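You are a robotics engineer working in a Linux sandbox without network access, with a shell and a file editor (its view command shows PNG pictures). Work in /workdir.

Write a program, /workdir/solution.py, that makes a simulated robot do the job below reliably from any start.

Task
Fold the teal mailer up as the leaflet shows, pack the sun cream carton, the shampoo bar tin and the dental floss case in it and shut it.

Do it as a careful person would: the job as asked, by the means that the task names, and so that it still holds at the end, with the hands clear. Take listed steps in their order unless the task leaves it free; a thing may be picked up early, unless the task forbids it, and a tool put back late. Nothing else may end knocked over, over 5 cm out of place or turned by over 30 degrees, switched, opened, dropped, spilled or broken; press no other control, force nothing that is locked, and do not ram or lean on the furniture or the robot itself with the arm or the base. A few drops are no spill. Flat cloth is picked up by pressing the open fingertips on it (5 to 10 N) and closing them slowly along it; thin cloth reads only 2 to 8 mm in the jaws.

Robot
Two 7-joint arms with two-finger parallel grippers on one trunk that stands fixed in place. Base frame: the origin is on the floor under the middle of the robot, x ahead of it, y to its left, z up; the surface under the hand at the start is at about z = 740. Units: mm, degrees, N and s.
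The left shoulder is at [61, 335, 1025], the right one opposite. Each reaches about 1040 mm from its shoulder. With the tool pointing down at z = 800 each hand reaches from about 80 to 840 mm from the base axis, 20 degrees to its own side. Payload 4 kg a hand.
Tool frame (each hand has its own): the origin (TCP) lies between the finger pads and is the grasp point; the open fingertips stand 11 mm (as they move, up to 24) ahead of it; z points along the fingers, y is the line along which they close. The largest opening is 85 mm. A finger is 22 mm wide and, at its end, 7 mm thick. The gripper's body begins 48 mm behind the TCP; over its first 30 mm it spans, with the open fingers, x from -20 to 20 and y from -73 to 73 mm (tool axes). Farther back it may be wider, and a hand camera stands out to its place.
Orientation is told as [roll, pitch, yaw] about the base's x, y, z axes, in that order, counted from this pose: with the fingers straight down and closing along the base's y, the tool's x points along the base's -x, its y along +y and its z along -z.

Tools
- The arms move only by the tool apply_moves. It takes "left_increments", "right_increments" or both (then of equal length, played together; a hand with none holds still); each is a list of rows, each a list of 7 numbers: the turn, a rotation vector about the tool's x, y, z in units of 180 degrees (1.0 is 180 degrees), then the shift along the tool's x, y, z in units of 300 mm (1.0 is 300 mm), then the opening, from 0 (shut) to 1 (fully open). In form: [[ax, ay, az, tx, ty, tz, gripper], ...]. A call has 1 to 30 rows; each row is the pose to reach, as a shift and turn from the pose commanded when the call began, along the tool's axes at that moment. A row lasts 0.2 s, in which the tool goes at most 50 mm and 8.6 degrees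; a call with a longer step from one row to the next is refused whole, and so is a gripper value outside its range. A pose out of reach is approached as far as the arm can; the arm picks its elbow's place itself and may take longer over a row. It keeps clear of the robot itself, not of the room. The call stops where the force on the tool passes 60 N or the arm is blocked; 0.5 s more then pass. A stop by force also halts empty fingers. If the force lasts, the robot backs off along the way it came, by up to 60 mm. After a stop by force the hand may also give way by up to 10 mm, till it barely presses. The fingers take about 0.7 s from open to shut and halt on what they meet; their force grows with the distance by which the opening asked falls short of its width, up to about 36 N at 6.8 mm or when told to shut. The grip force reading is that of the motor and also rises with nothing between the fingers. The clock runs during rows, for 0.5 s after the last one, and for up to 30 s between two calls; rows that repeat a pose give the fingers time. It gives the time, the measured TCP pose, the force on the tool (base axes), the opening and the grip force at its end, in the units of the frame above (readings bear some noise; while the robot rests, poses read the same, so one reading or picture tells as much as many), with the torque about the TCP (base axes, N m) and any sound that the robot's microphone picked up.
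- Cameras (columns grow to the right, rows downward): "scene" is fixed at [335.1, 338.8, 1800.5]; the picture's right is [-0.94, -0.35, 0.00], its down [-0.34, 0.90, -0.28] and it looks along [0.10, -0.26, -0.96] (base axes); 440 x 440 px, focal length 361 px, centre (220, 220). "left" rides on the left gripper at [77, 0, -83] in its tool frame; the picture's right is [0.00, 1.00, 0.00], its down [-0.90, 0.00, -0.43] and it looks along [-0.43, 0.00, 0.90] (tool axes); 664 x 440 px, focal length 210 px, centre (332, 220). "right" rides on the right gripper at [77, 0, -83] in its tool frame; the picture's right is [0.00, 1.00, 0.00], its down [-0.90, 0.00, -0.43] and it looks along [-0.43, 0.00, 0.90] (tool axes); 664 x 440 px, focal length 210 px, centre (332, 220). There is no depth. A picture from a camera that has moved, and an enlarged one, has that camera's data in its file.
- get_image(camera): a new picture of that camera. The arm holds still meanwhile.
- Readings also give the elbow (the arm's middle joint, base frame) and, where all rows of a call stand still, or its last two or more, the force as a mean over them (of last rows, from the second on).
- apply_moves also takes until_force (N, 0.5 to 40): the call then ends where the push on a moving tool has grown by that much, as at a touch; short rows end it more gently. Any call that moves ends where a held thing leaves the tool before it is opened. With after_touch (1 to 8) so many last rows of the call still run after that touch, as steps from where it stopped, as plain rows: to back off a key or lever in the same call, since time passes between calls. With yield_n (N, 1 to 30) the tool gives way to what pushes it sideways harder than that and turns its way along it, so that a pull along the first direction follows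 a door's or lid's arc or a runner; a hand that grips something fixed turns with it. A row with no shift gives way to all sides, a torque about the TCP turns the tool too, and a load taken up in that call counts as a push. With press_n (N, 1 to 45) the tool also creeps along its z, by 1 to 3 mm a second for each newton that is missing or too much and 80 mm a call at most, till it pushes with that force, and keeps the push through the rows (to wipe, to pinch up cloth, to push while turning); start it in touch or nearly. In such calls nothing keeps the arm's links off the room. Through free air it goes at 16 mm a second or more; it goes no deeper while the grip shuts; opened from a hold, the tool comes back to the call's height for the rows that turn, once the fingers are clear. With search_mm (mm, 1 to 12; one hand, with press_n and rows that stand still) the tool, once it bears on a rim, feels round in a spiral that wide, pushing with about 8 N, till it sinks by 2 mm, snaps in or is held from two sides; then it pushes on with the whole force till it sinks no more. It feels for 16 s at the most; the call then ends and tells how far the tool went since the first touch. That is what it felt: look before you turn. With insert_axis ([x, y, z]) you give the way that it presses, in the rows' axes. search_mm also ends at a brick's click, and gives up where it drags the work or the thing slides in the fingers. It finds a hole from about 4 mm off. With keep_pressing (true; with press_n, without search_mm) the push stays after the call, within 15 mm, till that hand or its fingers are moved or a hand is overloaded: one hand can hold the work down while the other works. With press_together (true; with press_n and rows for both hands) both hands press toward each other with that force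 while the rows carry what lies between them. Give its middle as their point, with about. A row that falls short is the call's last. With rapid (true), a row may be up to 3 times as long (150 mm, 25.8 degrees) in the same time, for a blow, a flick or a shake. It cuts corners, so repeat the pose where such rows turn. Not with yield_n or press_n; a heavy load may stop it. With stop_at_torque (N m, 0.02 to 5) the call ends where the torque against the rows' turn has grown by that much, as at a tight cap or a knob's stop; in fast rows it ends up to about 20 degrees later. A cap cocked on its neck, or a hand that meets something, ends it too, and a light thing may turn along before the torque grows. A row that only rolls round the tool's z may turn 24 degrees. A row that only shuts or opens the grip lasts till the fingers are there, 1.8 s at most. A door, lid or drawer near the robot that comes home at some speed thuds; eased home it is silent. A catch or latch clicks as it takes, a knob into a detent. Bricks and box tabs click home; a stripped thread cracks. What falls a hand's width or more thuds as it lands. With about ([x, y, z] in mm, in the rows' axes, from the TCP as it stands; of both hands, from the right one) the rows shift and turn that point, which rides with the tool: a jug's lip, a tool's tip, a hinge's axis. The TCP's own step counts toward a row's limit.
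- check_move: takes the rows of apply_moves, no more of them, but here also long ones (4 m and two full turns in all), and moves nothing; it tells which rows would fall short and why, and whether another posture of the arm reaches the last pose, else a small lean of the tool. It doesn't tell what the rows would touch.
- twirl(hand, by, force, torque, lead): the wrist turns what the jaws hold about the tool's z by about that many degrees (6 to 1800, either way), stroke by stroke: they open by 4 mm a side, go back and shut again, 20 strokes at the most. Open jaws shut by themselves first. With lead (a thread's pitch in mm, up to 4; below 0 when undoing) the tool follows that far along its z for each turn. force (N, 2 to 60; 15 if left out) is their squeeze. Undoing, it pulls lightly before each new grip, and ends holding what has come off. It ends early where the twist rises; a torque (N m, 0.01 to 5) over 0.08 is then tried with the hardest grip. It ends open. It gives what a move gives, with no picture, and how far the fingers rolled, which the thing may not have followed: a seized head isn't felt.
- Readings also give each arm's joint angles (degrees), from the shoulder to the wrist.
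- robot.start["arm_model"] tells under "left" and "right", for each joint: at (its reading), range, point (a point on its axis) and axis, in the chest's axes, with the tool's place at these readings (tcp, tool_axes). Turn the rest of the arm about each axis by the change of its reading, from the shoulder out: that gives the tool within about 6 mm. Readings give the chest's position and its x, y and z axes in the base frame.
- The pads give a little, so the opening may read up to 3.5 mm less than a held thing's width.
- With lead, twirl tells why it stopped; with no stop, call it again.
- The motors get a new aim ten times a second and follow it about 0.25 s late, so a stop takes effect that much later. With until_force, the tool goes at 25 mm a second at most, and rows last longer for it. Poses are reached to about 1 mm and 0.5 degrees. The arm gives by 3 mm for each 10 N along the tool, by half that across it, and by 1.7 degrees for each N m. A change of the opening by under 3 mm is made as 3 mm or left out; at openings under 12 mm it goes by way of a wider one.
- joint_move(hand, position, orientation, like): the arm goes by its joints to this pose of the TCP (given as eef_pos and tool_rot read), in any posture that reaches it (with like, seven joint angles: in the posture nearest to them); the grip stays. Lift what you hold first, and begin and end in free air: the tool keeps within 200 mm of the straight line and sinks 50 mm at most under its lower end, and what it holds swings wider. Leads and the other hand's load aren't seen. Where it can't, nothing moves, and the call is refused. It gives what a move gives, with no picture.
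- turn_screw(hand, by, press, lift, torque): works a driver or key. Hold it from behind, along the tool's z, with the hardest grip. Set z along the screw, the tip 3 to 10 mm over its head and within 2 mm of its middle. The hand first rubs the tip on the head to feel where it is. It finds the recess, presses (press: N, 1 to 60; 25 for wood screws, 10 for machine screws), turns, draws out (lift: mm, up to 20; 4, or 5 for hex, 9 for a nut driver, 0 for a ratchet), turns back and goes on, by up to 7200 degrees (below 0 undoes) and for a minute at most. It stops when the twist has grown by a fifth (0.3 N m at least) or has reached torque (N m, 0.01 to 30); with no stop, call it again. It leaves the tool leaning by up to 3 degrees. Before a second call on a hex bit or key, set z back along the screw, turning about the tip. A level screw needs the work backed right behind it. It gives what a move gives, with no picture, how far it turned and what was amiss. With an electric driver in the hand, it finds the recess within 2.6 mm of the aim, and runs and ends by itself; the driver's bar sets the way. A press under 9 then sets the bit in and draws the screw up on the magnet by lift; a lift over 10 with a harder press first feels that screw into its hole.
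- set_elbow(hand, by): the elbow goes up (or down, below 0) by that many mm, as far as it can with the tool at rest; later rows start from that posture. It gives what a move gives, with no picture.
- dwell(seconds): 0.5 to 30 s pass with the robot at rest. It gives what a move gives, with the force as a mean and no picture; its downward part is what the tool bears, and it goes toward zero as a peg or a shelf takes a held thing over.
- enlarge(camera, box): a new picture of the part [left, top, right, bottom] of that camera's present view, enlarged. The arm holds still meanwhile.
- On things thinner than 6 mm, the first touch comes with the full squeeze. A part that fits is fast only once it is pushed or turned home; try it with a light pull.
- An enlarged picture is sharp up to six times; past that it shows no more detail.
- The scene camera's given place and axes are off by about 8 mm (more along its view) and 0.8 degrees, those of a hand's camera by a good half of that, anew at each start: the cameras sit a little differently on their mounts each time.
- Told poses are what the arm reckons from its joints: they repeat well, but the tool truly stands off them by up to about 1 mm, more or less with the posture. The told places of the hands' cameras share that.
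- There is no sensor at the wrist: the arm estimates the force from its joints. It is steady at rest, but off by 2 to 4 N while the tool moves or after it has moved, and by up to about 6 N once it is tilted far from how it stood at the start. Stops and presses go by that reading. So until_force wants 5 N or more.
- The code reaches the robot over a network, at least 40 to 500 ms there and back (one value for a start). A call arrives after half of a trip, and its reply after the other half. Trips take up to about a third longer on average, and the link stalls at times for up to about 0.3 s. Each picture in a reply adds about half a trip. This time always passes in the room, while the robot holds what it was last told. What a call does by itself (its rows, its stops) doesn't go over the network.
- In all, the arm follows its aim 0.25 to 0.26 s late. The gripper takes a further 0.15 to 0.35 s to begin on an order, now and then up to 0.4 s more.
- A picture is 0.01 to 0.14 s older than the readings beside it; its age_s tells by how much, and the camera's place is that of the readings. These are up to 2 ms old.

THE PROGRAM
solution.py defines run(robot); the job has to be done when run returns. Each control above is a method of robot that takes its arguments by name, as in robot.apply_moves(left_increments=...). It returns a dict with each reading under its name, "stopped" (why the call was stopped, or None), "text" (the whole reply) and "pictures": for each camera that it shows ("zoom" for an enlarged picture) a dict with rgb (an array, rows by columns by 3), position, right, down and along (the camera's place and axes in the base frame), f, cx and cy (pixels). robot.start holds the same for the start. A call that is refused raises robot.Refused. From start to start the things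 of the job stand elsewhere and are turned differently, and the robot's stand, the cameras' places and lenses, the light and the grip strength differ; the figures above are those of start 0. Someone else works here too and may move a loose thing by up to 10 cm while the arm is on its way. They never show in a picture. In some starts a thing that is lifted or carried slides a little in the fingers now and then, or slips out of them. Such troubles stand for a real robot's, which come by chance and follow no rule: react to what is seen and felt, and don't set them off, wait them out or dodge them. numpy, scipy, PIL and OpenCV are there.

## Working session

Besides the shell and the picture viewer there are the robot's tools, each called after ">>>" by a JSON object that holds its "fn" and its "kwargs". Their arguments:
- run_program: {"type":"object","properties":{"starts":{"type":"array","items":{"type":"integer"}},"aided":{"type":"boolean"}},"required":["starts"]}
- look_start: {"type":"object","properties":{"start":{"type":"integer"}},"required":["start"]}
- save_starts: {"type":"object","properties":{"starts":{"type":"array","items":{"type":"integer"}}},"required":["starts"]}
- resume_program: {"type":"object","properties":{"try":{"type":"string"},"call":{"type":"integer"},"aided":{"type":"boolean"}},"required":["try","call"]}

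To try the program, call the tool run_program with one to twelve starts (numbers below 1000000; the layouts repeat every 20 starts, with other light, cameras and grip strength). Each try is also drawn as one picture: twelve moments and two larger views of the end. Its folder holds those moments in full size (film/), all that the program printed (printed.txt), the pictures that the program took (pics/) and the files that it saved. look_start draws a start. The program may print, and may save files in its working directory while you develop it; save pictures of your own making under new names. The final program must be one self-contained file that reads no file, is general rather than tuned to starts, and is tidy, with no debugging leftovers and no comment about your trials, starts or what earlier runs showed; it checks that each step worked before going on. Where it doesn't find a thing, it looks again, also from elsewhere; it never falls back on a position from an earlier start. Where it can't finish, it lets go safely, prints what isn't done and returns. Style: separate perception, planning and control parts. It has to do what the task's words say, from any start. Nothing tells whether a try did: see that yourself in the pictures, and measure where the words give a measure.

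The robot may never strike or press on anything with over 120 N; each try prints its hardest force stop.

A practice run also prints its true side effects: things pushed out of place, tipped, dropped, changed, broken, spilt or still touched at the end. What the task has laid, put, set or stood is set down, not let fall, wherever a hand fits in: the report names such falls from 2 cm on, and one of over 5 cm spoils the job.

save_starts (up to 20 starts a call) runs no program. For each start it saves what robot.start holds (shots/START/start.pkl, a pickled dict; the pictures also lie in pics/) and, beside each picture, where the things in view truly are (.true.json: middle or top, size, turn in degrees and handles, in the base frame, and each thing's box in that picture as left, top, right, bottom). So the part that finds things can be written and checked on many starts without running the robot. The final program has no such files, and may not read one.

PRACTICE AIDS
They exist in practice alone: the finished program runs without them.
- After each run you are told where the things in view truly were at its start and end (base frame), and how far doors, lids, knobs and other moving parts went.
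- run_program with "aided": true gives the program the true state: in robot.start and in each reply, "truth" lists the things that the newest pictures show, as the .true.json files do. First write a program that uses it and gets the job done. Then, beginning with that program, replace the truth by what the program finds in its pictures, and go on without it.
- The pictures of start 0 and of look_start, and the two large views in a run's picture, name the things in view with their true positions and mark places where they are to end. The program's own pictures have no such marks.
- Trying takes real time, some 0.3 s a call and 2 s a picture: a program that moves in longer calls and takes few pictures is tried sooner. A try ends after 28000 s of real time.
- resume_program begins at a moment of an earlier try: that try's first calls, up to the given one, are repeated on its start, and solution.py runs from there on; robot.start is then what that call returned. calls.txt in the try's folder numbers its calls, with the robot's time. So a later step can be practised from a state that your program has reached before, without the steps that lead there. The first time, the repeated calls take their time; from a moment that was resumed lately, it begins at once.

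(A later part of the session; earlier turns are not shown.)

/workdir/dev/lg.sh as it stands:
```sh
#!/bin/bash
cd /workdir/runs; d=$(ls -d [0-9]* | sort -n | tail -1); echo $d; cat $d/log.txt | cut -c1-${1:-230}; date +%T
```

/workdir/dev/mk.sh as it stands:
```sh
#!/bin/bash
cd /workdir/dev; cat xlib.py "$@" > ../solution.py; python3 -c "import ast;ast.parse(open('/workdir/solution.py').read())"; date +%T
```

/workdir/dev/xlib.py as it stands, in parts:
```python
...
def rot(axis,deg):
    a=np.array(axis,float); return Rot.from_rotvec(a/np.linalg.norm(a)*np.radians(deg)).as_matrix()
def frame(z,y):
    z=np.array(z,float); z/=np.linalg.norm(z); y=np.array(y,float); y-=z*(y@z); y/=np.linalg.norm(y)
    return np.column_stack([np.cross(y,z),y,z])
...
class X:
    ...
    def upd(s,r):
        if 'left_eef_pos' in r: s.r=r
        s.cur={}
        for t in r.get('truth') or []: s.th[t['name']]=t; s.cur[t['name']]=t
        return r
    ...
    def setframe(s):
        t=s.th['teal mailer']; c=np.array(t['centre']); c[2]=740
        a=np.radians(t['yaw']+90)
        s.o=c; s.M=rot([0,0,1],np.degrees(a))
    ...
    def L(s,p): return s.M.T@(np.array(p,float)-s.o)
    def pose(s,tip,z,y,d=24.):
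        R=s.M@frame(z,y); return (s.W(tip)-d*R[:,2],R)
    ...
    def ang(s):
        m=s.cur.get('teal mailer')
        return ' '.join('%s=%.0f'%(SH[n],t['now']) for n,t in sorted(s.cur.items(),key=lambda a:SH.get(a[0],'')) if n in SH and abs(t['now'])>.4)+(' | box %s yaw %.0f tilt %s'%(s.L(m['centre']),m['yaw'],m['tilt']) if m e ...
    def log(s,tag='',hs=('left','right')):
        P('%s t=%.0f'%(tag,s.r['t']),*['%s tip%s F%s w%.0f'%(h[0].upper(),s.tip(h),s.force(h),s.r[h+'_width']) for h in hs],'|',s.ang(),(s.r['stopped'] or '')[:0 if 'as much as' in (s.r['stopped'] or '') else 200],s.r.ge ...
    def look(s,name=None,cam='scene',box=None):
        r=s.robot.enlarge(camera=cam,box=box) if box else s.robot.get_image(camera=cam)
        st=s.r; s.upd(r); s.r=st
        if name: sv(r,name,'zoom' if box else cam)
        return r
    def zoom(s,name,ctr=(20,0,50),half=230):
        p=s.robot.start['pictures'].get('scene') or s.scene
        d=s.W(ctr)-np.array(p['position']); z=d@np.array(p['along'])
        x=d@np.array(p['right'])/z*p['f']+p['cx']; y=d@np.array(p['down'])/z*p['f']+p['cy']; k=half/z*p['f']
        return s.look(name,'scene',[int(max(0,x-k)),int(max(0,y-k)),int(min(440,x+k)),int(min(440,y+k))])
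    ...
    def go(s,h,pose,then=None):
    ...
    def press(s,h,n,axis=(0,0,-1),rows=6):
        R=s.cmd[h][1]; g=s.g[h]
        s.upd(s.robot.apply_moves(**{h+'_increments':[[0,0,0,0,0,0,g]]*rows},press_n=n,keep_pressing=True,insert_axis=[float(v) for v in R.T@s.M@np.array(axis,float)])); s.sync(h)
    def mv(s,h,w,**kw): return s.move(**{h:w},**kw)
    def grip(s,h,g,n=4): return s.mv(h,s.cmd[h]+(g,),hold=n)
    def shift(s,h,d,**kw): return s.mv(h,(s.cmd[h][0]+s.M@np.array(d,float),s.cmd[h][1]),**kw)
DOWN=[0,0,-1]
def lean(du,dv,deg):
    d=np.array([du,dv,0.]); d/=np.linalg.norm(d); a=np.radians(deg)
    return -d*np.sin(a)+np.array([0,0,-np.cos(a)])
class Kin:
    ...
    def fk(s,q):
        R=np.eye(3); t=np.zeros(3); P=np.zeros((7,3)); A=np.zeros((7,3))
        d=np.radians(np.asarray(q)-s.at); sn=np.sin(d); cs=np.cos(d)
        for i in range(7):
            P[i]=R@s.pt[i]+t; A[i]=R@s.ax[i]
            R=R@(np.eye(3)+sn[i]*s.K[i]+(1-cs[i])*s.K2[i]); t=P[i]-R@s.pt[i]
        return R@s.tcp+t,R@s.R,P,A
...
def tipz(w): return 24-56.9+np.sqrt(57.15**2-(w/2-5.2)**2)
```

View /workdir/start0/pics/000_scene.png

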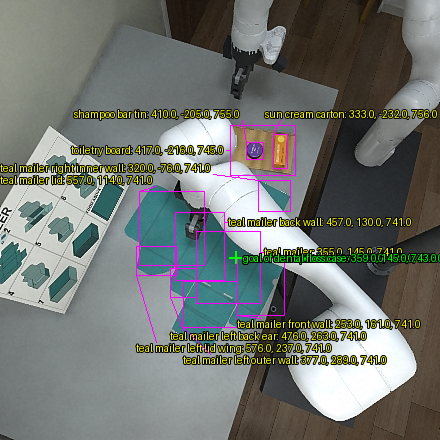

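View /tmp/o.png

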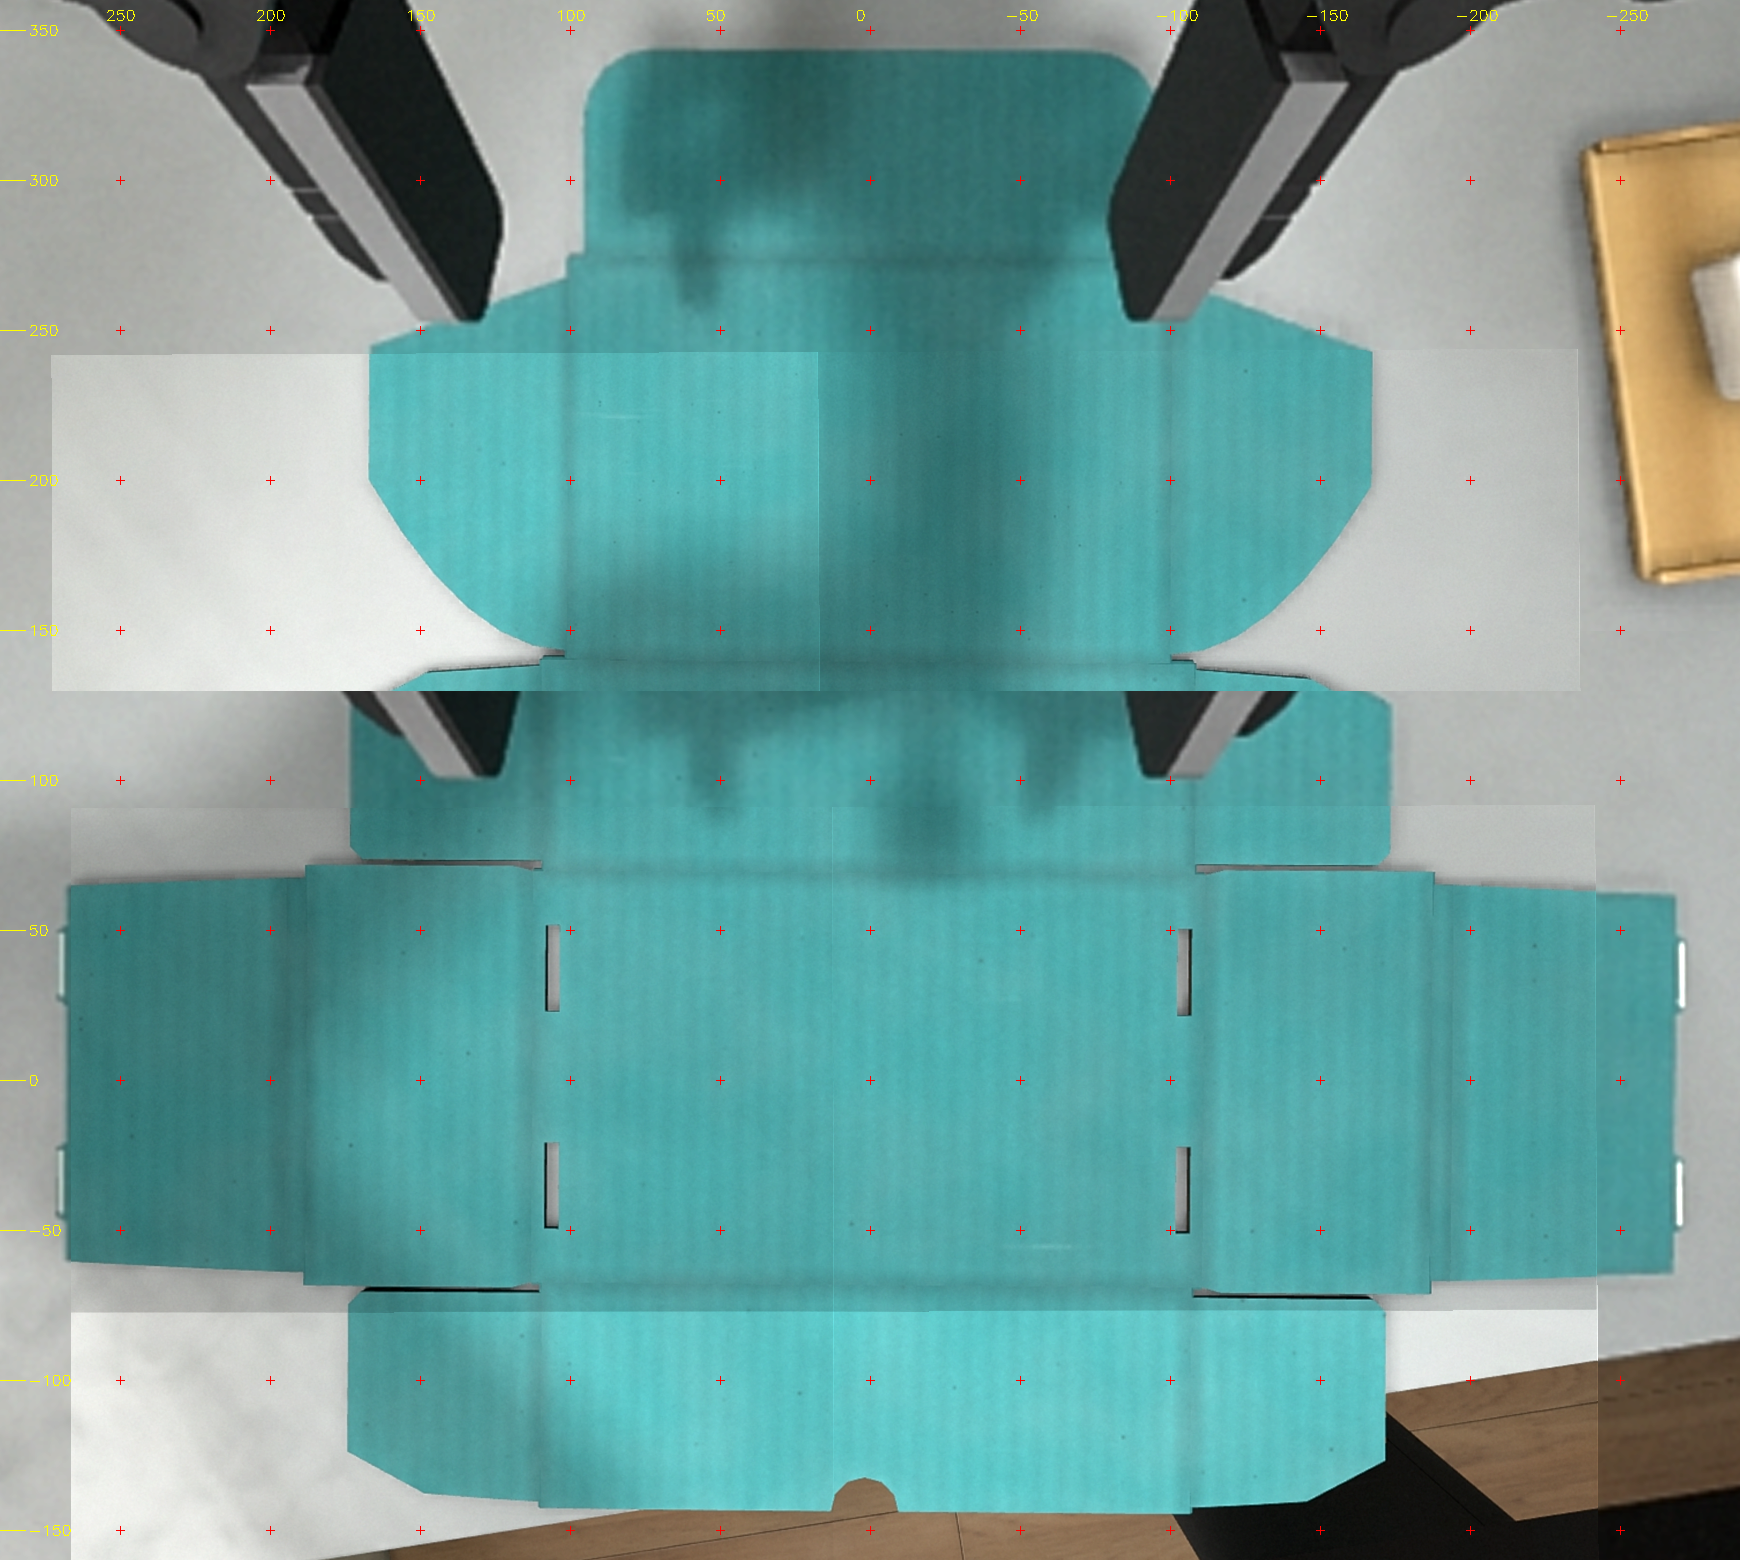

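```bash
cd /workdir/dev; for f in e4.py e5.py e6.py; do echo "--- $f"; cat $f; done; cat mont.py; cat ortho.py; cat ../runs/018_start1/log.txt | cut -c1-200 | head -50
```

```text
--- e4.py
def run(robot):
    x=X(robot); x.setframe()
    x.move(right=x.cmd['right']+(0,),left=x.cmd['left']+(0,),hold=3)
    zz=lean(1,.5,50)
    x.go('left',x.pose([40,-20,30],zz,[0,1,0]))
    x.mv('left',x.pose([10,-20,12],zz,[0,1,0]))
    x.press('left',30); x.log('press')
    zl=lean(-1,0,12); Y=[0,1,0]
    def lp(u,w,zl=zl,v=-60):
        R=frame(zl,Y); return x.pose(np.array([u,v,w])+11*R[:,0],zl,Y)
    x.go('right',lp(-160,40))
    x.mv('right',lp(-150,-22)); x.log('down')
    x.mv('right',lp(-135,-22),hold=2); x.log('in')
    x.zoom('a',(-70,0,0),200)
    for u,w in [(-133,-10),(-128,0),(-122,10),(-115,20),(-105,28),(-92,35)]:
        x.mv('right',lp(u,w),hold=2); x.log('arc')
    x.zoom('b',(-70,0,0),200)
    x.mv('right',lp(-150,35),hold=3); x.log('rel',['right'])
    for u in (-80,-66,-55,-45):
        x.mv('right',[lp(-135,5),lp(-110,22),lp(u,40,DOWN)],hold=2); x.log('push')
        x.mv('right',lp(-145,35),hold=3); x.log('rel',['right'])
    x.zoom('c',(-70,0,0),200); x.log()
    x.upd(robot.dwell(seconds=20)); x.log('20s')
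--- e5.py
def run(robot):
    x=X(robot); x.setframe(); x.scene=x.look()['pictures']['scene']
    x.shift('left',[0,0,15])
    zz=lean(1,.3,50)
    x.mv('left',[x.pose([50,0,25],zz,[0,1,0]),x.pose([50,0,12],zz,[0,1,0])])
    x.press('left',30); x.log('press')
    Y=[0,1,0]
    def lp(u,w,zl=DOWN,v=-50):
        R=frame(zl,Y); return x.pose(np.array([u,v,w])+11*R[:,0],zl,Y)
    def arc(a,r=50):
        a=np.radians(a); return lp(-66.5-r*np.cos(a)-1.5*np.sin(a),1.5+r*np.sin(a)-1.5*np.cos(a))
    for top in (130,150,165,178):
        x.mv('right',[lp(-135,45)]+[arc(a) for a in list(range(90,top,10))+[top]],hold=2); x.log('push')
        if top==178: x.zoom('b',(-70,0,0),200)
        x.mv('right',[arc(a) for a in range(top,89,-10)]+[lp(-135,45)],hold=3); x.log('rel',['right'])
    x.zoom('c',(-70,0,0),200); x.log()
    x.upd(robot.dwell(seconds=20)); x.log('20s')
--- e6.py
def run(robot):
    x=X(robot); x.setframe()
    x.move(right=x.cmd['right']+(0.3,),left=x.cmd['left']+(0,),hold=3)
    zl=lean(-1,0,3); hw=x.r['right_width']/2; tz=tipz(2*hw); Y=[-1,0,0]; sg=-Y[0]
    def lp(u,w,al=3,v=-40):
        zl=lean(-1,0,al)
        R=frame(zl,Y); return x.pose(np.array([u,v,w])-sg*hw*R[:,1],R[:,2],R[:,1],tz)
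    def lt(): 
        p,R=x.meas('right'); return x.L(p+tz*R[:,2]+sg*hw*R[:,1])
    x.go('right',lp(-150,40))
    zz=lean(1,.3,45)
    x.go('left',x.pose([15,-40,20],zz,[0,1,0]))
    x.mv('left',x.pose([15,-40,10],zz,[0,1,0]))
    x.press('left',38); x.log('press')
    k=0
    def shot():
        nonlocal k
        x.look('z%d'%k,'right',[310,215,400,275]); k+=1
    x.mv('right',lp(-148,8,9))
    x.mv('right',lp(-143,-5,9),until_force=5); x.log('touch %s'%lt()); w0=lt()[2]-.3
    shot()
    x.mv('right',lp(-143,w0-5,9),hold=2); x.log('dig %s'%lt())
    shot()
    x.mv('right',lp(-129,w0-5,9),hold=2); x.log('in %s'%lt())
    shot()
    x.mv('right',lp(-130,w0,9),hold=2); x.log('up %s'%lt())
    shot()
    L=72.5; kk=8
    arc=lambda a,**kw:lp(-66.5-(L-kk)*np.cos(np.radians(a)),w0+L*np.sin(np.radians(a)),9-a*.5)
    for a in (4,8,12,16,20,25,30,40):
        x.mv('right',arc(a),hold=1); x.log('arc %d %s'%(a,lt())); shot()
import sys,glob,os
from PIL import Image
d=sorted(glob.glob('/workdir/runs/[0-9]*'),key=lambda s:int(os.path.basename(s).split('_')[0]))[-1]
a=sys.argv[1:]
if a[0].startswith('@'): d=glob.glob('/workdir/runs/'+a.pop(0)[1:]+'*')[0]
cols=int(a.pop(0)); sc=float(a.pop(0))
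fs=[f for p in a for f in sorted(glob.glob(f'{d}/{p}.png'),key=os.path.getmtime)]
ims=[Image.open(f).convert('RGB') for f in fs]
ims=[i.resize((int(i.width*sc),int(i.height*sc)),Image.LANCZOS).point(lambda v:int(255*(v/255)**.7)) for i in ims]
w=max(i.width for i in ims); h=max(i.height for i in ims)
W=Image.new('RGB',(w*cols,h*((len(ims)+cols-1)//cols)))
from PIL import ImageDraw
for k,i in enumerate(ims):
    ImageDraw.Draw(i).text((3,3),os.path.basename(fs[k])[:-4],fill=(255,255,0)); W.paste(i,((k%cols)*w,(k//cols)*h))
W.save('/tmp/m.png')
import pickle,numpy as np,cv2
th=pickle.load(open('th.pkl','rb'))
c=np.array(th['teal mailer']['centre']); yaw=np.radians(-9.3)
u=np.array([np.cos(yaw),np.sin(yaw),0]); v=np.array([-np.sin(yaw),np.cos(yaw),0])
for n,t in th.items():
    if 'moves' in t:
        f=lambda p:(round((np.array(p)-c)@u,1),round((np.array(p)-c)@v,1))
        print(n,'centre %s,%s'%f(t['centre']),'pivot %s,%s'%f(t['pivot']),['%s,%s'%f(h) for h in t.get('handles',[])],t['shut_open'])
S=3.0
U,V=np.meshgrid(np.arange(360,-160,-1/S),np.arange(290,-290,-1/S),indexing='ij')
P=c+U[...,None]*u+V[...,None]*v; P[...,2]=742.5
def samp(k):
    p=pickle.load(open(f'v{k}.pkl','rb'))['pic']
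    d=P-np.array(p['position']); z=d@np.array(p['along'])
    x=(d@np.array(p['right']))/z*p['f']+p['cx']-.5; y=(d@np.array(p['down']))/z*p['f']+p['cy']-.5
    im=cv2.remap(p['rgb'],x.astype('f'),y.astype('f'),cv2.INTER_CUBIC)
    return im,(x>0)&(x<662)&(y>0)&(y<438)
out=np.zeros(P.shape,np.uint8)
for k in [5,0,6,7,8,9,1,2,3,4]:
    im,m=samp(k)
    if k==5: m&=U>150
    if k==0: m&=U<150
    if k in(6,7,8,9): m&=U>130
    if k in(1,2,3,4): m&=U<130
    out[m]=im[m]
out=np.clip(out*1.6,0,255).astype(np.uint8)
for a in range(-150,351,50):
    y=int((360-a)*S); cv2.line(out,(0,y),(25,y),(255,255,0),1); cv2.putText(out,str(a),(28,y+5),0,.5,(255,255,0))
    for b in range(-250,251,50):
        x=int((290-b)*S); cv2.drawMarker(out,(x,y),(255,0,0),0,8)
for b in range(-250,251,50):
    x=int((290-b)*S); cv2.putText(out,str(b),(x-15,20),0,.5,(255,255,0))
cv2.imwrite('/tmp/o.png',out[...,::-1])
press t=13 L tip[ 15.  -39.3   9.7] F[-5.7  2.9 30.5] w0 R tip[-137.7  -40.2   40.8] F[ 0.3 -0.5 -0.1] w25 |  | box [0. 0. 1.] yaw -105 tilt 0  
touch [-145.   -39.7    0.7] t=15 L tip[ 15.  -39.3   9.7] F[-7.4  3.5 38.8] w0 R tip[-132.5  -39.8    2.4] F[0.8 0.4 0.8] w25 |  | box [0. 0. 1.] yaw -105 tilt 0  
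dig [-144.7  -39.4    0.5] t=17 L tip[ 15.  -39.3   9.7] F[-7.2  3.7 38.7] w0 R tip[-132.2  -39.4    2.2] F[-1.4 -1.8 10.9] w26 |  | box [0. 0. 1.] yaw -105 tilt 0  
in [-136.9  -39.1    0.4] t=19 L tip[ 16.5 -39.4   9.8] F[-4.1  2.3 38. ] w0 R tip[-124.4  -38.9    2.1] F[-8.1 -1.7  8.3] w27 |  | box [1.  0.3 1. ] yaw -105 tilt 0  
up [-136.8  -39.     0.5] t=21 L tip[ 16.6 -39.4   9.8] F[-4.3  2.2 38.1] w0 R tip[-124.3  -38.9    2.2] F[-7.4  1.4 -0.8] w26 |  | box [1.  0.3 1. ] yaw -105 tilt 0  
arc 4 [-136.5  -39.2    5.5] t=22 L tip[ 16.8 -39.5   9.8] F[-4.2  2.2 38.1] w0 R tip[-123.9  -39.1    6.8] F[-7.7  0.4 -2.4] w26 | F=4 | box [1.  0.3 1. ] yaw -105 tilt 0  
arc 8 [-136.   -39.1   10.2] t=24 L tip[ 16.8 -39.5   9.8] F[-3.9  1.9 37.9] w0 R tip[-123.4  -39.    11. ] F[-6.8  1.4 -2.3] w26 | F=8 | box [ 1.2 -0.7  1. ] yaw -105 tilt 0  
arc 12 [-135.2  -39.5   14.7] t=26 L tip[ 16.9 -39.5   9.8] F[-4.   2.  37.9] w0 R tip[-122.5  -39.4   15.1] F[-6.8  0.4 -3.7] w26 | F=11 | box [ 1.2 -0.7  1. ] yaw -105 tilt 0  
arc 16 [-128.5  -39.7   19.7] t=27 L tip[ 16.9 -39.5   9.8] F[-3.9  1.9 38. ] w0 R tip[-115.9  -39.7   19.8] F[ 0.9 -0.5  0.2] w25 |  | box [ 1.2 -0.7  1. ] yaw -105 tilt 0  
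arc 20 [-127.2  -40.1   25.1] t=29 L tip[ 16.9 -39.5   9.8] F[-3.9  2.1 38. ] w0 R tip[-114.6  -40.    24.7] F[ 0.4  0.3 -0.9] w25 |  | box [ 1.2 -0.7  1. ] yaw -105 tilt 0  
arc 25 [-124.5  -39.6   31.1] t=30 L tip[ 16.9 -39.5   9.8] F[-4.2  2.2 38.2] w0 R tip[-111.9  -39.5   30. ] F[-1.6 -0.  -0.1] w25 |  | box [ 1.2 -0.7  1. ] yaw -105 tilt 0  
arc 30 [-122.2  -39.9   36.5] t=32 L tip[ 17.  -39.5   9.8] F[-4.   2.  38.1] w0 R tip[-109.6  -39.9   35. ] F[-0.8 -1.6 -0.5] w25 |  | box [ 1.2 -0.7  1. ] yaw -105 tilt 0  
arc 40 [-115.7  -40.2   47.3] t=34 L tip[ 17.  -39.6   9.8] F[-4.   2.  38.1] w0 R tip[-103.3  -40.2   44.7] F[ 1.1 -0.9 -1.5] w25 |  | box [ 1.2 -0.7  1. ] yaw -105 tilt 0  
```

```bash
cd /workdir; ls shots/0 shots/0/pics 2>/dev/null | head -20; python3 - <<'E'
import json,glob,numpy as np
np.set_printoptions(precision=1,suppress=True)
def load(s):
    d={}
    for f in glob.glob(f'shots/{s}/**/*.true.json',recursive=True):
        j=json.load(open(f)); j=j if isinstance(j,list) else j.get('things',j)
        for t in j: d[t['name']]=t
    return d
d=load(16)
for n,t in d.items(): print({k:v for k,v in t.items() if k not in('box','in_picture')})
for s in range(20):
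    d=load(s); o=[s]
    for n in d:
        if n in('teal mailer','toiletry board') or 'leaf' in n or 'table' in n: o.append((n[:8],[round(x) for x in d[n].get('centre',d[n].get('top'))[:2]],d[n].get('yaw')))
    print(o)
E
```

```text
shots/0:
pics
start.pkl

shots/0/pics:
000_left.json
000_left.png
000_left.true.json
000_right.json
000_right.png
000_right.true.json
000_scene.json
000_scene.png
000_scene.true.json
{'name': 'teal mailer', 'centre': [391.0, 260.0, 741.0], 'size': [216.0, 133.0, 3.0], 'yaw': -99.0, 'tilt': 0, 'foot_top_z': [740.0, 743.0]}
{'name': 'sun cream carton', 'centre': [580.0, -227.0, 756.0], 'size': [105.0, 36.0, 21.0], 'yaw': 2.0, 'tilt': 0, 'foot_top_z': [746.0, 767.0]}
{'name': 'teal mailer inside', 'top': [395.0, 259.0, 743.0], 'size': [172.0, 106.0], 'yaw': -99.0}
{'name': 'shampoo bar tin', 'centre': [570.0, -147.0, 755.0], 'size': [53.0, 53.0, 19.0], 'yaw': -9.0, 'tilt': 0, 'foot_top_z': [746.0, 765.0]}
{'name': 'dental floss case', 'centre': [592.0, -62.0, 754.0], 'size': [44.0, 50.0, 17.0], 'yaw': 5.0, 'tilt': 0, 'foot_top_z': [746.0, 763.0]}
{'name': 'teal mailer back wall', 'centre': [493.0, 243.0, 741.0], 'moves': 'turns', 'axis': [-0.16, -0.99, 0.0], 'pivot': [456.0, 249.0, 741.0], 'now': -0.0, 'shut_open': [90.0, 0.0]}
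{'name': 'teal mailer left back ear', 'centre': [513.0, 377.0, 741.0], 'handles': [[513.0, 401.0, 741.0]], 'moves': 'turns', 'axis': [0.99, -0.16, 0.0], 'pivot': [510.0, 347.0, 741.0], 'now': 0.0, 'shut_open': [90.0, 0.0]}
{'name': 'teal mailer lid', 'centre': [593.0, 227.0, 741.0], 'moves': 'turns', 'axis': [-0.16, -0.99, 0.0], 'pivot': [528.0, 237.0, 741.0], 'now': -0.0, 'shut_open': [90.0, 0.0]}
{'name': 'teal mailer left outer wall', 'centre': [415.0, 403.0, 741.0], 'moves': 'turns', 'axis': [0.99, -0.16, 0.0], 'pivot': [409.0, 367.0, 741.0], 'now': 0.0, 'shut_open': [90.0, 0.0]}
{'name': 'teal mailer right back ear', 'centre': [469.0, 110.0, 741.0], 'handles': [[461.0, 87.0, 741.0]], 'moves': 'turns', 'axis': [-0.99, 0.16, 0.0], 'pivot': [476.0, 140.0, 741.0], 'now': 0.0, 'shut_open': [90.0, 0.0]}
{'name': 'teal mailer left lid wing', 'centre': [614.0, 349.0, 741.0], 'handles': [[632.0, 375.0, 741.0]], 'moves': 'turns', 'axis': [0.99, -0.16, 0.0], 'pivot': [607.0, 323.0, 741.0], 'now': 0.0, 'shut_open': [90.0, 0.0]}
{'name': 'teal mailer left wall top', 'centre': [421.0, 442.0, 741.0], 'moves': 'turns', 'axis': [0.99, -0.16, 0.0], 'pivot': [420.0, 439.0, 741.0], 'now': 0.0, 'shut_open': [90.0, 0.0]}
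{'name': 'teal mailer front wall', 'centre': [289.0, 277.0, 741.0], 'moves': 'turns', 'axis': [0.16, 0.99, 0.0], 'pivot': [325.0, 271.0, 741.0], 'now': 0.0, 'shut_open': [90.0, 0.0]}
{'name': 'teal mailer right outer wall', 'centre': [367.0, 117.0, 741.0], 'moves': 'turns', 'axis': [-0.99, 0.16, 0.0], 'pivot': [373.0, 153.0, 741.0], 'now': 0.0, 'shut_open': [90.0, 0.0]}
{'name': 'teal mailer right lid wing', 'centre': [573.0, 104.0, 741.0], 'handles': [[582.0, 73.0, 741.0]], 'moves': 'turns', 'axis': [-0.99, 0.16, 0.0], 'pivot': [575.0, 131.0, 741.0], 'now': 0.0, 'shut_open': [90.0, 0.0]}
{'name': 'teal mailer left front ear', 'centre': [313.0, 410.0, 741.0], 'handles': [[320.0, 433.0, 741.0]], 'moves': 'turns', 'axis': [0.99, -0.16, 0.0], 'pivot': [306.0, 380.0, 741.0], 'now': -0.0, 'shut_open': [90.0, 0.0]}
[0, ('teal mai', [355, 145], -99.0), ('toiletry', [417, -216], -79.0)]
[1, ('teal mai', [427, 112], -105.0), ('toiletry', [477, -302], -73.0)]
[2, ('teal mai', [430, 208], -113.0), ('toiletry', [573, -206], 1.0)]
[3, ('teal mai', [399, 183], -119.0), ('toiletry', [436, -183], -91.0)]
[4, ('teal mai', [474, 240], -61.0), ('toiletry', [514, -152], -89.0)]
[5, ('teal mai', [402, 168], -120.0), ('toiletry', [507, -202], -86.0)]
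[6, ('teal mai', [366, 186], -75.0), ('toiletry', [432, -224], -98.0)]
[7, ('teal mai', [402, 225], -113.0), ('toiletry', [429, -200], -80.0)]
[8, ('teal mai', [448, 259], -91.0), ('toiletry', [489, -119], -91.0)]
[9, ('teal mai', [448, 204], -73.0), ('toiletry', [501, -158], 93.0)]
[10, ('teal mai', [441, 236], -111.0), ('toiletry', [503, -224], 86.0)]
[11, ('teal mai', [431, 229], -75.0), ('toiletry', [514, -195], -83.0)]
[12, ('teal mai', [455, 180], -68.0), ('toiletry', [511, -183], -83.0)]
[13, ('teal mai', [422, 194], -64.0), ('toiletry', [406, -169], -90.0)]
[14, ('teal mai', [403, 198], -63.0), ('toiletry', [472, -187], -79.0)]
[15, ('teal mai', [387, 108], -98.0), ('toiletry', [582, -282], -107.0)]
[16, ('teal mai', [391, 260], -99.0)]
[17, ('teal mai', [421, 118], -103.0), ('toiletry', [557, -235], -88.0)]
[18, ('teal mai', [443, 238], -85.0)]
[19, ('teal mai', [391, 73], -109.0), ('toiletry', [511, -284], -99.0)]
```

```bash
cd /workdir/dev; cat > e7.py <<'E'
def run(robot):
    x=X(robot); x.setframe(); x.scene=x.look()['pictures']['scene']
    x.shift('left',[0,0,15])
    zz=lean(1,.3,50)
    x.mv('left',[x.pose([50,0,25],zz,[0,1,0]),x.pose([50,0,12],zz,[0,1,0])])
    x.press('left',30); x.log('press')
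    Y=[0,1,0]
    def lp(u,w,zl=DOWN,v=-50):
        R=frame(zl,Y); return x.pose(np.array([u,v,w])+11*R[:,0],zl,Y)
    def arc(a,r=50):
        a=np.radians(a); return lp(-66.5-r*np.cos(a)-1.5*np.sin(a),1.5+r*np.sin(a)-1.5*np.cos(a))
    for top,wait in ((132,0),(132,0),(132,0),(132,5),(132,28),(132,0)):
        x.mv('right',[lp(-135,45)]+[arc(a) for a in list(range(90,top,10))+[top]],hold=2); x.log('push')
        if wait: x.upd(robot.dwell(seconds=wait)); x.log('held %d'%wait,['right'])
        x.mv('right',[arc(a) for a in range(top,89,-10)]+[lp(-135,45)],hold=3); x.log('rel',['right'])
    # push back from inside to see the hysteresis band
    x.mv('right',[lp(-135,110),lp(-40,110),lp(-40,50)]); x.log('inside',['right'])
    for u in (-66,-72,-78,-90):
        x.mv('right',lp(u,50),hold=2); x.log('out',['right'])
        x.mv('right',lp(-40,50),hold=2); x.log('rel',['right'])
    x.mv('right',lp(-40,130))
    # drag: table friction
    x.shift('left',[0,0,10]); x.press('left',15); x.log('press')
    for d in ([20,0,0],[20,0,0],[-20,0,0]):
        x.shift('left',d,step=5,hold=3); x.log('drag',['left'])
E
./mk.sh e7.py
```

```text
05:30:52
```

>>> {"fn": "resume_program", "kwargs": {"try": "016_start0", "call": 25, "aided": true}}

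```text
start 0: the program ran to its end; ended at 147 s after 33 calls; force stops 0; side effects: post box is still touched; post box back is still touched; picture: runs/019_start0/film.png
truly, at the start (base frame, mm): teal mailer middle [355.0, 145.0, 741.0], turned -99.0 degrees; sun cream carton middle [333.0, -232.0, 756.0], turned -76.0 degrees; teal mailer inside top [359.0, 145.0, 743.0], turned -99.0 degrees; shampoo bar tin middle [410.0, -205.0, 755.0], turned -87.0 degrees; dental floss case middle [497.0, -209.0, 754.0], turned -73.0 degrees; toiletry board middle [417.0, -216.0, 745.0], turned -79.0 degrees; teal mailer back wall middle [457.0, 130.0, 741.0], turned to -0.0 degrees (shut 90.0, open 0.0); teal mailer lid middle [557.0, 114.0, 741.0], turned to 0.0 degrees (shut 90.0, open 0.0); teal mailer right back ear middle [435.0, -4.0, 741.0], turned to 0.0 degrees (shut 90.0, open 0.0); teal mailer left back ear middle [476.0, 263.0, 741.0], turned to 0.0 degrees (shut 90.0, open 0.0); teal mailer right lid wing middle [538.0, -9.0, 741.0], turned to 0.0 degrees (shut 90.0, open 0.0); teal mailer right outer wall middle [332.0, 2.0, 741.0], turned to 0.0 degrees (shut 90.0, open 0.0); teal mailer left lid wing middle [576.0, 237.0, 741.0], turned to 0.0 degrees (shut 90.0, open 0.0); teal mailer left outer wall middle [377.0, 289.0, 741.0], turned to 0.0 degrees (shut 90.0, open 0.0); teal mailer right inner wall middle [320.0, -76.0, 741.0], turned to 0.0 degrees (shut 90.0, open 0.0); teal mailer front wall middle [253.0, 161.0, 741.0], turned to 0.0 degrees (shut 90.0, open 0.0)
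truly, at the end (base frame, mm): teal mailer middle [373.0, 142.0, 742.0], turned -98.0 degrees; sun cream carton middle [333.0, -232.0, 756.0], turned -76.0 degrees; teal mailer inside top [377.0, 142.0, 743.0], turned -98.0 degrees; shampoo bar tin middle [410.0, -205.0, 755.0], turned -87.0 degrees; dental floss case middle [497.0, -209.0, 754.0], turned -73.0 degrees; teal mailer back wall middle [476.0, 128.0, 742.0], turned to 0.0 degrees (shut 90.0, open 0.0); teal mailer front wall middle [291.0, 154.0, 774.0], turned to 63.2 degrees (shut 90.0, open 0.0); teal mailer lid middle [576.0, 113.0, 742.0], turned to -0.0 degrees (shut 90.0, open 0.0); teal mailer left back ear middle [493.0, 262.0, 742.0], turned to 0.1 degrees (shut 90.0, open 0.0); teal mailer right back ear middle [455.0, -6.0, 742.0], turned to 0.3 degrees (shut 90.0, open 0.0); teal mailer right front ear middle [273.0, 20.0, 773.0], turned to -0.0 degrees (shut 90.0, open 0.0); teal mailer left outer wall middle [394.0, 286.0, 742.0], turned to 0.0 degrees (shut 90.0, open 0.0); teal mailer right outer wall middle [353.0, -1.0, 742.0], turned to 0.0 degrees (shut 90.0, open 0.0); teal mailer left lid wing middle [594.0, 236.0, 742.0], turned to 0.2 degrees (shut 90.0, open 0.0); teal mailer right lid wing middle [559.0, -10.0, 742.0], turned to 0.0 degrees (shut 90.0, open 0.0); teal mailer left wall top middle [400.0, 325.0, 742.0], turned to -0.0 degrees (shut 90.0, open 0.0)
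truly, parts that move: teal mailer back wall turns from 90 (shut) to 0 (open) degrees: -0 at the start, -0 to 0.2 on the way, 0 at the end; teal mailer lid turns from 90 (shut) to 0 (open) degrees: 0 at the start, -0.2 to 0 on the way, -0 at the end; teal mailer right back ear turns from 90 (shut) to 0 (open) degrees: 0 at the start, 0 to 0.3 on the way, 0.3 at the end; teal mailer left back ear turns from 90 (shut) to 0 (open) degrees: 0 at the start, 0 to 0.1 on the way, 0.1 at the end; teal mailer right lid wing turns from 90 (shut) to 0 (open) degrees: 0 at the start, 0 to 0 on the way, 0 at the end; teal mailer right outer wall turns from 90 (shut) to 0 (open) degrees: 0 at the start, 0 to 0.3 on the way, 0 at the end; teal mailer left lid wing turns from 90 (shut) to 0 (open) degrees: 0 at the start, 0 to 0.2 on the way, 0.2 at the end; teal mailer left outer wall turns from 90 (shut) to 0 (open) degrees: 0 at the start, 0 to 0.2 on the way, 0 at the end
```

```bash
cd /workdir/dev; ./lg.sh
```

```text
019_start0
SHORT left 14 [ -8.   71.2 -41.7  80.2   8.8  78.8 151.2]
press t=51 L tip[50.9 -0.3 10.8] F[ 0.4  1.6 23.9] w0 R tip[-159.8  -57.3   32.7] F[0.8 1.6 1.4] w0 | F=57 | box [-1.  -0.1  1. ] yaw -98 tilt 0  
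push t=54 L tip[51.  -0.3 10.8] F[-0.   2.2 29. ] w0 R tip[-46.5 -50.3  40.2] F[-3.6 -0.   1.8] w0 | F=131 | box [-1.  -0.1  1. ] yaw -98 tilt 0  
rel t=57 R tip[-145.6  -50.2   44.9] F[-0.6  0.8  0.4] w0 | F=68 | box [-1.  -0.1  1. ] yaw -98 tilt 0  
push t=60 L tip[51.1 -0.4 10.8] F[ 0.2  2.1 29. ] w0 R tip[-45.9 -50.4  40. ] F[-5.7  0.3  1.8] w0 | F=132 | box [-1.  -0.1  2. ] yaw -98 tilt 0  
rel t=63 R tip[-145.4  -50.3   45.3] F[-0.3  1.6  0. ] w0 | F=72 | box [-1.  -0.1  1. ] yaw -98 tilt 0  
push t=66 L tip[51.2 -0.5 10.8] F[ 0.3  2.  28.9] w0 R tip[-46.1 -50.5  40.1] F[-3.9 -1.   0.7] w0 | F=132 | box [-1.  -0.1  1. ] yaw -98 tilt 0  
rel t=69 R tip[-145.6  -50.    44.9] F[ 0.5 -0.6 -1. ] w0 | F=74 | box [-1.  -0.1  1. ] yaw -98 tilt 0  
push t=72 L tip[51.3 -0.5 10.8] F[ 0.5  1.7 28.9] w0 R tip[-45.7 -50.4  39.8] F[-3.6  1.2  2. ] w0 | F=132 | box [-1.  -0.1  1. ] yaw -98 tilt 0  
held 5 t=77 R tip[-45.4 -50.6  39.8] F[-3.5  1.4  2. ] w0 | F=132 | box [-1.  -0.1  1. ] yaw -98 tilt 0  
rel t=80 R tip[-145.7  -50.4   45.3] F[-0.6 -0.4 -0.5] w0 | F=78 | box [-1.  -0.1  1. ] yaw -98 tilt 0  
push t=83 L tip[51.5 -0.7 10.8] F[ 0.8  1.5 28.8] w0 R tip[-45.3 -50.6  39.6] F[-4.3  1.   2.2] w0 | F=132 | box [-1.  -0.1  1. ] yaw -98 tilt 0  
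held 28 t=112 R tip[-45.4 -50.8  39.9] F[-3.3  0.7  2.7] w0 | F=132 | box [-0.9 -1.1  1. ] yaw -98 tilt 0  
rel t=115 R tip[-145.5  -49.9   44.8] F[-0.9 -0.   0.2] w0 | F=78 | box [-0.9 -1.1  1. ] yaw -98 tilt 0  
push t=118 L tip[51.8 -0.8 10.7] F[ 1.5  1.1 28.8] w0 R tip[-45.5 -50.5  39.9] F[-4.   2.2  1.6] w0 | F=132 | box [ 0.1 -1.   1. ] yaw -98 tilt 0  
rel t=120 R tip[-145.7  -50.1   45.5] F[-1.3  0.4  0.5] w0 | F=78 | box [ 0.1 -1.   1. ] yaw -98 tilt 0  
inside t=123 R tip[-51.  -50.9  49.1] F[0.5 0.7 1.5] w0 | F=78 | box [ 0.1 -1.   1. ] yaw -98 tilt 0  
out t=124 R tip[-76.5 -50.6  49.9] F[-1.5  0.3 -0.3] w0 | F=64 | box [ 0.1 -1.   1. ] yaw -98 tilt 0  
rel t=126 R tip[-50.4 -51.   49.9] F[-0.4  0.2 -0.4] w0 | F=64 | box [ 0.1 -1.   1. ] yaw -98 tilt 0  
out t=127 R tip[-82.4 -50.7  50.5] F[1.2 0.1 2.1] w0 | F=60 | box [ 0.1 -1.   1. ] yaw -98 tilt 0  
rel t=129 R tip[-50.4 -50.5  49.9] F[-0.6  1.1  0.8] w0 | F=63 | box [ 0.1 -1.   1. ] yaw -98 tilt 0  
out t=130 R tip[-88.6 -50.3  50.2] F[ 0.4 -0.1  0.1] w0 | F=54 | box [ 0.1 -1.   1. ] yaw -98 tilt 0  
rel t=132 R tip[-50.7 -50.7  50.1] F[-0.6  0.7 -0.5] w0 | F=63 | box [ 0.1 -1.   1. ] yaw -98 tilt 0  
out t=133 R tip[-100.3  -50.8   50.1] F[-0.2  0.5 -0.6] w0 | F=46 | box [ 0.1 -1.   1. ] yaw -98 tilt 0  
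rel t=135 R tip[-50.  -50.8  49.6] F[-0.8  1.   0.8] w0 | F=63 | box [ 0.1 -1.   1. ] yaw -98 tilt 0  
press t=140 L tip[51.9 -1.  10.8] F[ 4.3 -1.1 14.5] w0 R tip[-49.3 -50.6 129. ] F[0.1 0.8 0.6] w0 | F=63 | box [ 0.1 -1.   1. ] yaw -98 tilt 0  
drag t=142 L tip[69.5 -0.9 10.4] F[ 0.7 -0.4 13.5] w0 | F=63 | box [10.2 -0.6  2. ] yaw -98 tilt 0  
drag t=144 L tip[88.8 -0.9 10.7] F[-2.6  0.6 14.5] w0 | F=63 | box [28.4 -1.1  2. ] yaw -98 tilt 0  
drag t=147 L tip[74.5 -0.2 10.2] F[ 7.3  0.4 12.6] w0 | F=63 | box [15.3 -0.9  2. ] yaw -98 tilt 0  
05:32:20
```

```bash
cd /workdir/dev; cat > model.py <<'E'

# ---- blank model: name -> (parent, hinge point, hinge axis, outline (u,v))
def _panels():
    D={'base':(None,None,None,[(-66.5,-108.5),(66.5,-108.5),(66.5,108.5),(-66.5,108.5)]),
       'F':('base',(-66.5,0),(0,1),[(-66.5,-107),(-66.5,107),(-139.5,107),(-139.5,-107)]),
       'B':('base',(66.5,0),(0,-1),[(66.5,-107),(138.7,-107),(138.7,107),(66.5,107)]),
       'Lid':('B',(138.7,0),(0,-1),[(138.7,-98.5),(268.6,-98.5),(268.6,98.5),(138.7,98.5)]),
       'T':('Lid',(268.6,0),(0,-1),[(268.6,-93.5),(318,-93.5),(331,-87),(337,-74),(337,74),(331,87),(318,93.5),(268.6,93.5)])}
    for c,s in (('l',1),('r',-1)):
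        m=lambda L:[(u,s*v) for u,v in L]
        ear=[(71,105),(135.5,105),(133.5,145),(121,170),(75,170),(71,166)]
        D[c+'BE']=('B',(0,105*s),(s,0),m(ear)); D[c+'FE']=('F',(0,105*s),(s,0),m([(-u,v) for u,v in ear]))
        D[c+'O']=('base',(0,108.5*s),(s,0),m([(-69.5,108.5),(69.5,108.5),(69.5,181.4),(-69.5,181.4)]))
        D[c+'W']=(c+'O',(0,181.4*s),(s,0),m([(-65,181.4),(65,181.4),(65,188.6),(-65,188.6)]))
        D[c+'I']=(c+'W',(0,188.6*s),(s,0),m([(-65,188.6),(65,188.6),(61.5,262),(-61.5,262)]))
        D[c+'G']=('Lid',(0,97.3*s),(s,0),m([(140,97.3),(264,97.3),(239,164),(197,164),(177,152),(158,135),(145,116)]))
    return D
PAN=_panels()
def blank(ang):
    T={}
    for n,(par,hp,ax,_) in PAN.items():
        if par is None: T[n]=(np.eye(3),np.zeros(3)); continue
        R=rot([ax[0],ax[1],0],ang.get(n,0)); h=np.array([hp[0],hp[1],1.5]); Rp,tp=T[par]
        T[n]=(Rp@R,Rp@(h-R@h)+tp)
    return T
def on(ang,n,u,v,w=1.5):
    R,t=blank(ang)[n]; return R@np.array([u,v,w])+t
def pdist(pts,poly):
    """distance of 3d points (panel coordinates) to the panel's mid-plane polygon"""
    a=np.array(poly,float); b=np.roll(a,-1,0); e=b-a; p=pts[:,None,:2]-a
    t=np.clip((p*e).sum(2)/(e*e).sum(1),0,1); d=np.linalg.norm(p-t[...,None]*e,axis=2).min(1)
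    cr=e[:,0]*p[...,1]-e[:,1]*p[...,0]; d[(cr>=0).all(1)|(cr<=0).all(1)]=0
    return np.hypot(d,pts[:,2]-1.5)
def gspheres(w):
    """(x,y,z,r,part): part 0 pad, 1 linkage, 2 body, 3 camera"""
    h=w/2; tz=tipz(w); S=[]; f=w/85
    for s in (1,-1):
        for x in (-7.5,0,7.5):
            for z in np.arange(tz-3.5,tz-38,-6): S.append((x,s*(h+3.5),z,3.5,0))
        for x in (-5,5):
            for z in (tz-13,tz-22,tz-31): S.append((x,s*(h+7),z,6,1))
        a=np.array([h+8,tz-38]); b=np.array([h+24,tz-49]); c=np.array([np.interp(f,[0,.5,1],[56,61,69]),np.interp(f,[0,.5,1],[-65,-74,-92])])
        for x in (-12,12):
            for p in [a,(a+b)/2,b]+[b+(c-b)*k for k in (.25,.5,.75,1)]+[c+(np.array([32,-100])-c)*k for k in (.35,.7)]: S.append((x,s*p[0],p[1],7,1))
            for k in (.25,.5,.75): p=a+(np.array([13,-62])-a)*k; S.append((x,s*p[0],p[1],7,1))
    for y in (-18,0,18):
        for z in (-68,-88): S.append((0,y,z,20,2))
    for z in (-112,-132): S.append((0,0,z,37.5,2))
    for z in range(-160,-311,-30): S.append((0,0,z,47,2))
    for z in (-96,-111): S.append((-45,0,z,12,2))
    for x in (50,70,84): S.append((x,0,-100,16,3))
    for y in (-28,0,28): S.append((58,y,-155,23,3))
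    return np.array(S)
def hand_pts(pose,w):
    S=gspheres(w); return pose[0]+S[:,:3]@pose[1].T,S[:,3],S[:,4]
def arm_pts(K,q):
    p,R,Pj,A=K.fk(q); L=[Pj[0],Pj[1],Pj[3],Pj[5]]
    o=np.array([a+(b-a)*k for a,b in zip(L,L[1:]) for k in np.linspace(0,1,9)])
    return o,np.full(len(o),50.)
def clear_blank(pts,r,ang,skip=()):
    out={}
    for n,(R,t) in blank(ang).items():
        if n not in skip: out[n]=pdist((pts-t)@R,PAN[n][3])-r-1.5
    return out
E
cat > e8.py <<'E'
def drag(x,goal,h='left'):
    zz=lean(1,0,35); Y=[0,1,0]; tip=[42,0,3]; tz=tipz(85)
    def hp(w): 
        R=frame(zz,Y); return x.pose(np.array([42,0,w])+11*R[:,0]*np.sign(R[2,0]),zz,Y,tz)
    x.go(h,hp(45)); x.mv(h,hp(6)); x.press(h,18); x.log('press',[h])
    p,R=x.cmd[h]; a0=np.degrees(np.arctan2(x.M[1,0],x.M[0,0])); o=x.o.copy(); g=np.array([goal[0],goal[1],740.])
    W=[]
    for f in np.linspace(0,1,9)[1:]:
        Q=rot([0,0,1],(goal[2]-a0)*f); W.append((o+(g-o)*f+Q@(p-o)+[0,0,-9],Q@R))
    x.mv(h,W,step=10,astep=3,hold=3)
    x.o=g; x.M=rot([0,0,1],goal[2]); x.log('dragged',[h])
def front(x,top=148):
    zl=lean(-1,0,12); Y=[0,1,0]
    def lp(u,w,zl=zl,v=-30):
        R=frame(zl,Y); return x.pose(np.array([u,v,w])+11*R[:,0],zl,Y)
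    def arc(a,r=52):
        a=np.radians(a); return lp(-66.5-r*np.cos(a)-1.5*np.sin(a),1.5+r*np.sin(a)-1.5*np.cos(a),DOWN)
    x.go('right',lp(-160,40),[arc(top)])
    x.mv('right',[lp(-152,-22),lp(-135,-22)]+[lp(u,w) for u,w in [(-133,-10),(-128,0),(-122,10),(-115,20),(-105,28),(-92,35)]],hold=1); x.log('arc')
    x.mv('right',[arc(a) for a in list(range(90,top,10))+[top]],hold=2); x.log('push')
    x.upd(x.robot.dwell(seconds=5)); x.log('held'); x.zoom('a',(-20,0,0),250)
    x.mv('right',[arc(a) for a in range(top,79,-10)]+[lp(-100,55,DOWN),lp(-100,110,DOWN)],hold=1); x.log('rel')
def run(robot):
    x=X(robot); x.setframe()
    x.grip('right',0)
    drag(x,(345,x.o[1],0)); x.setframe()
    x.press('left',35); x.log('press')
    front(x); x.zoom('b',(-20,0,0),250)
E
sed -i 's/cat xlib.py/cat xlib.py model.py/' mk.sh; ./mk.sh e8.py
```

```text
05:35:53
```

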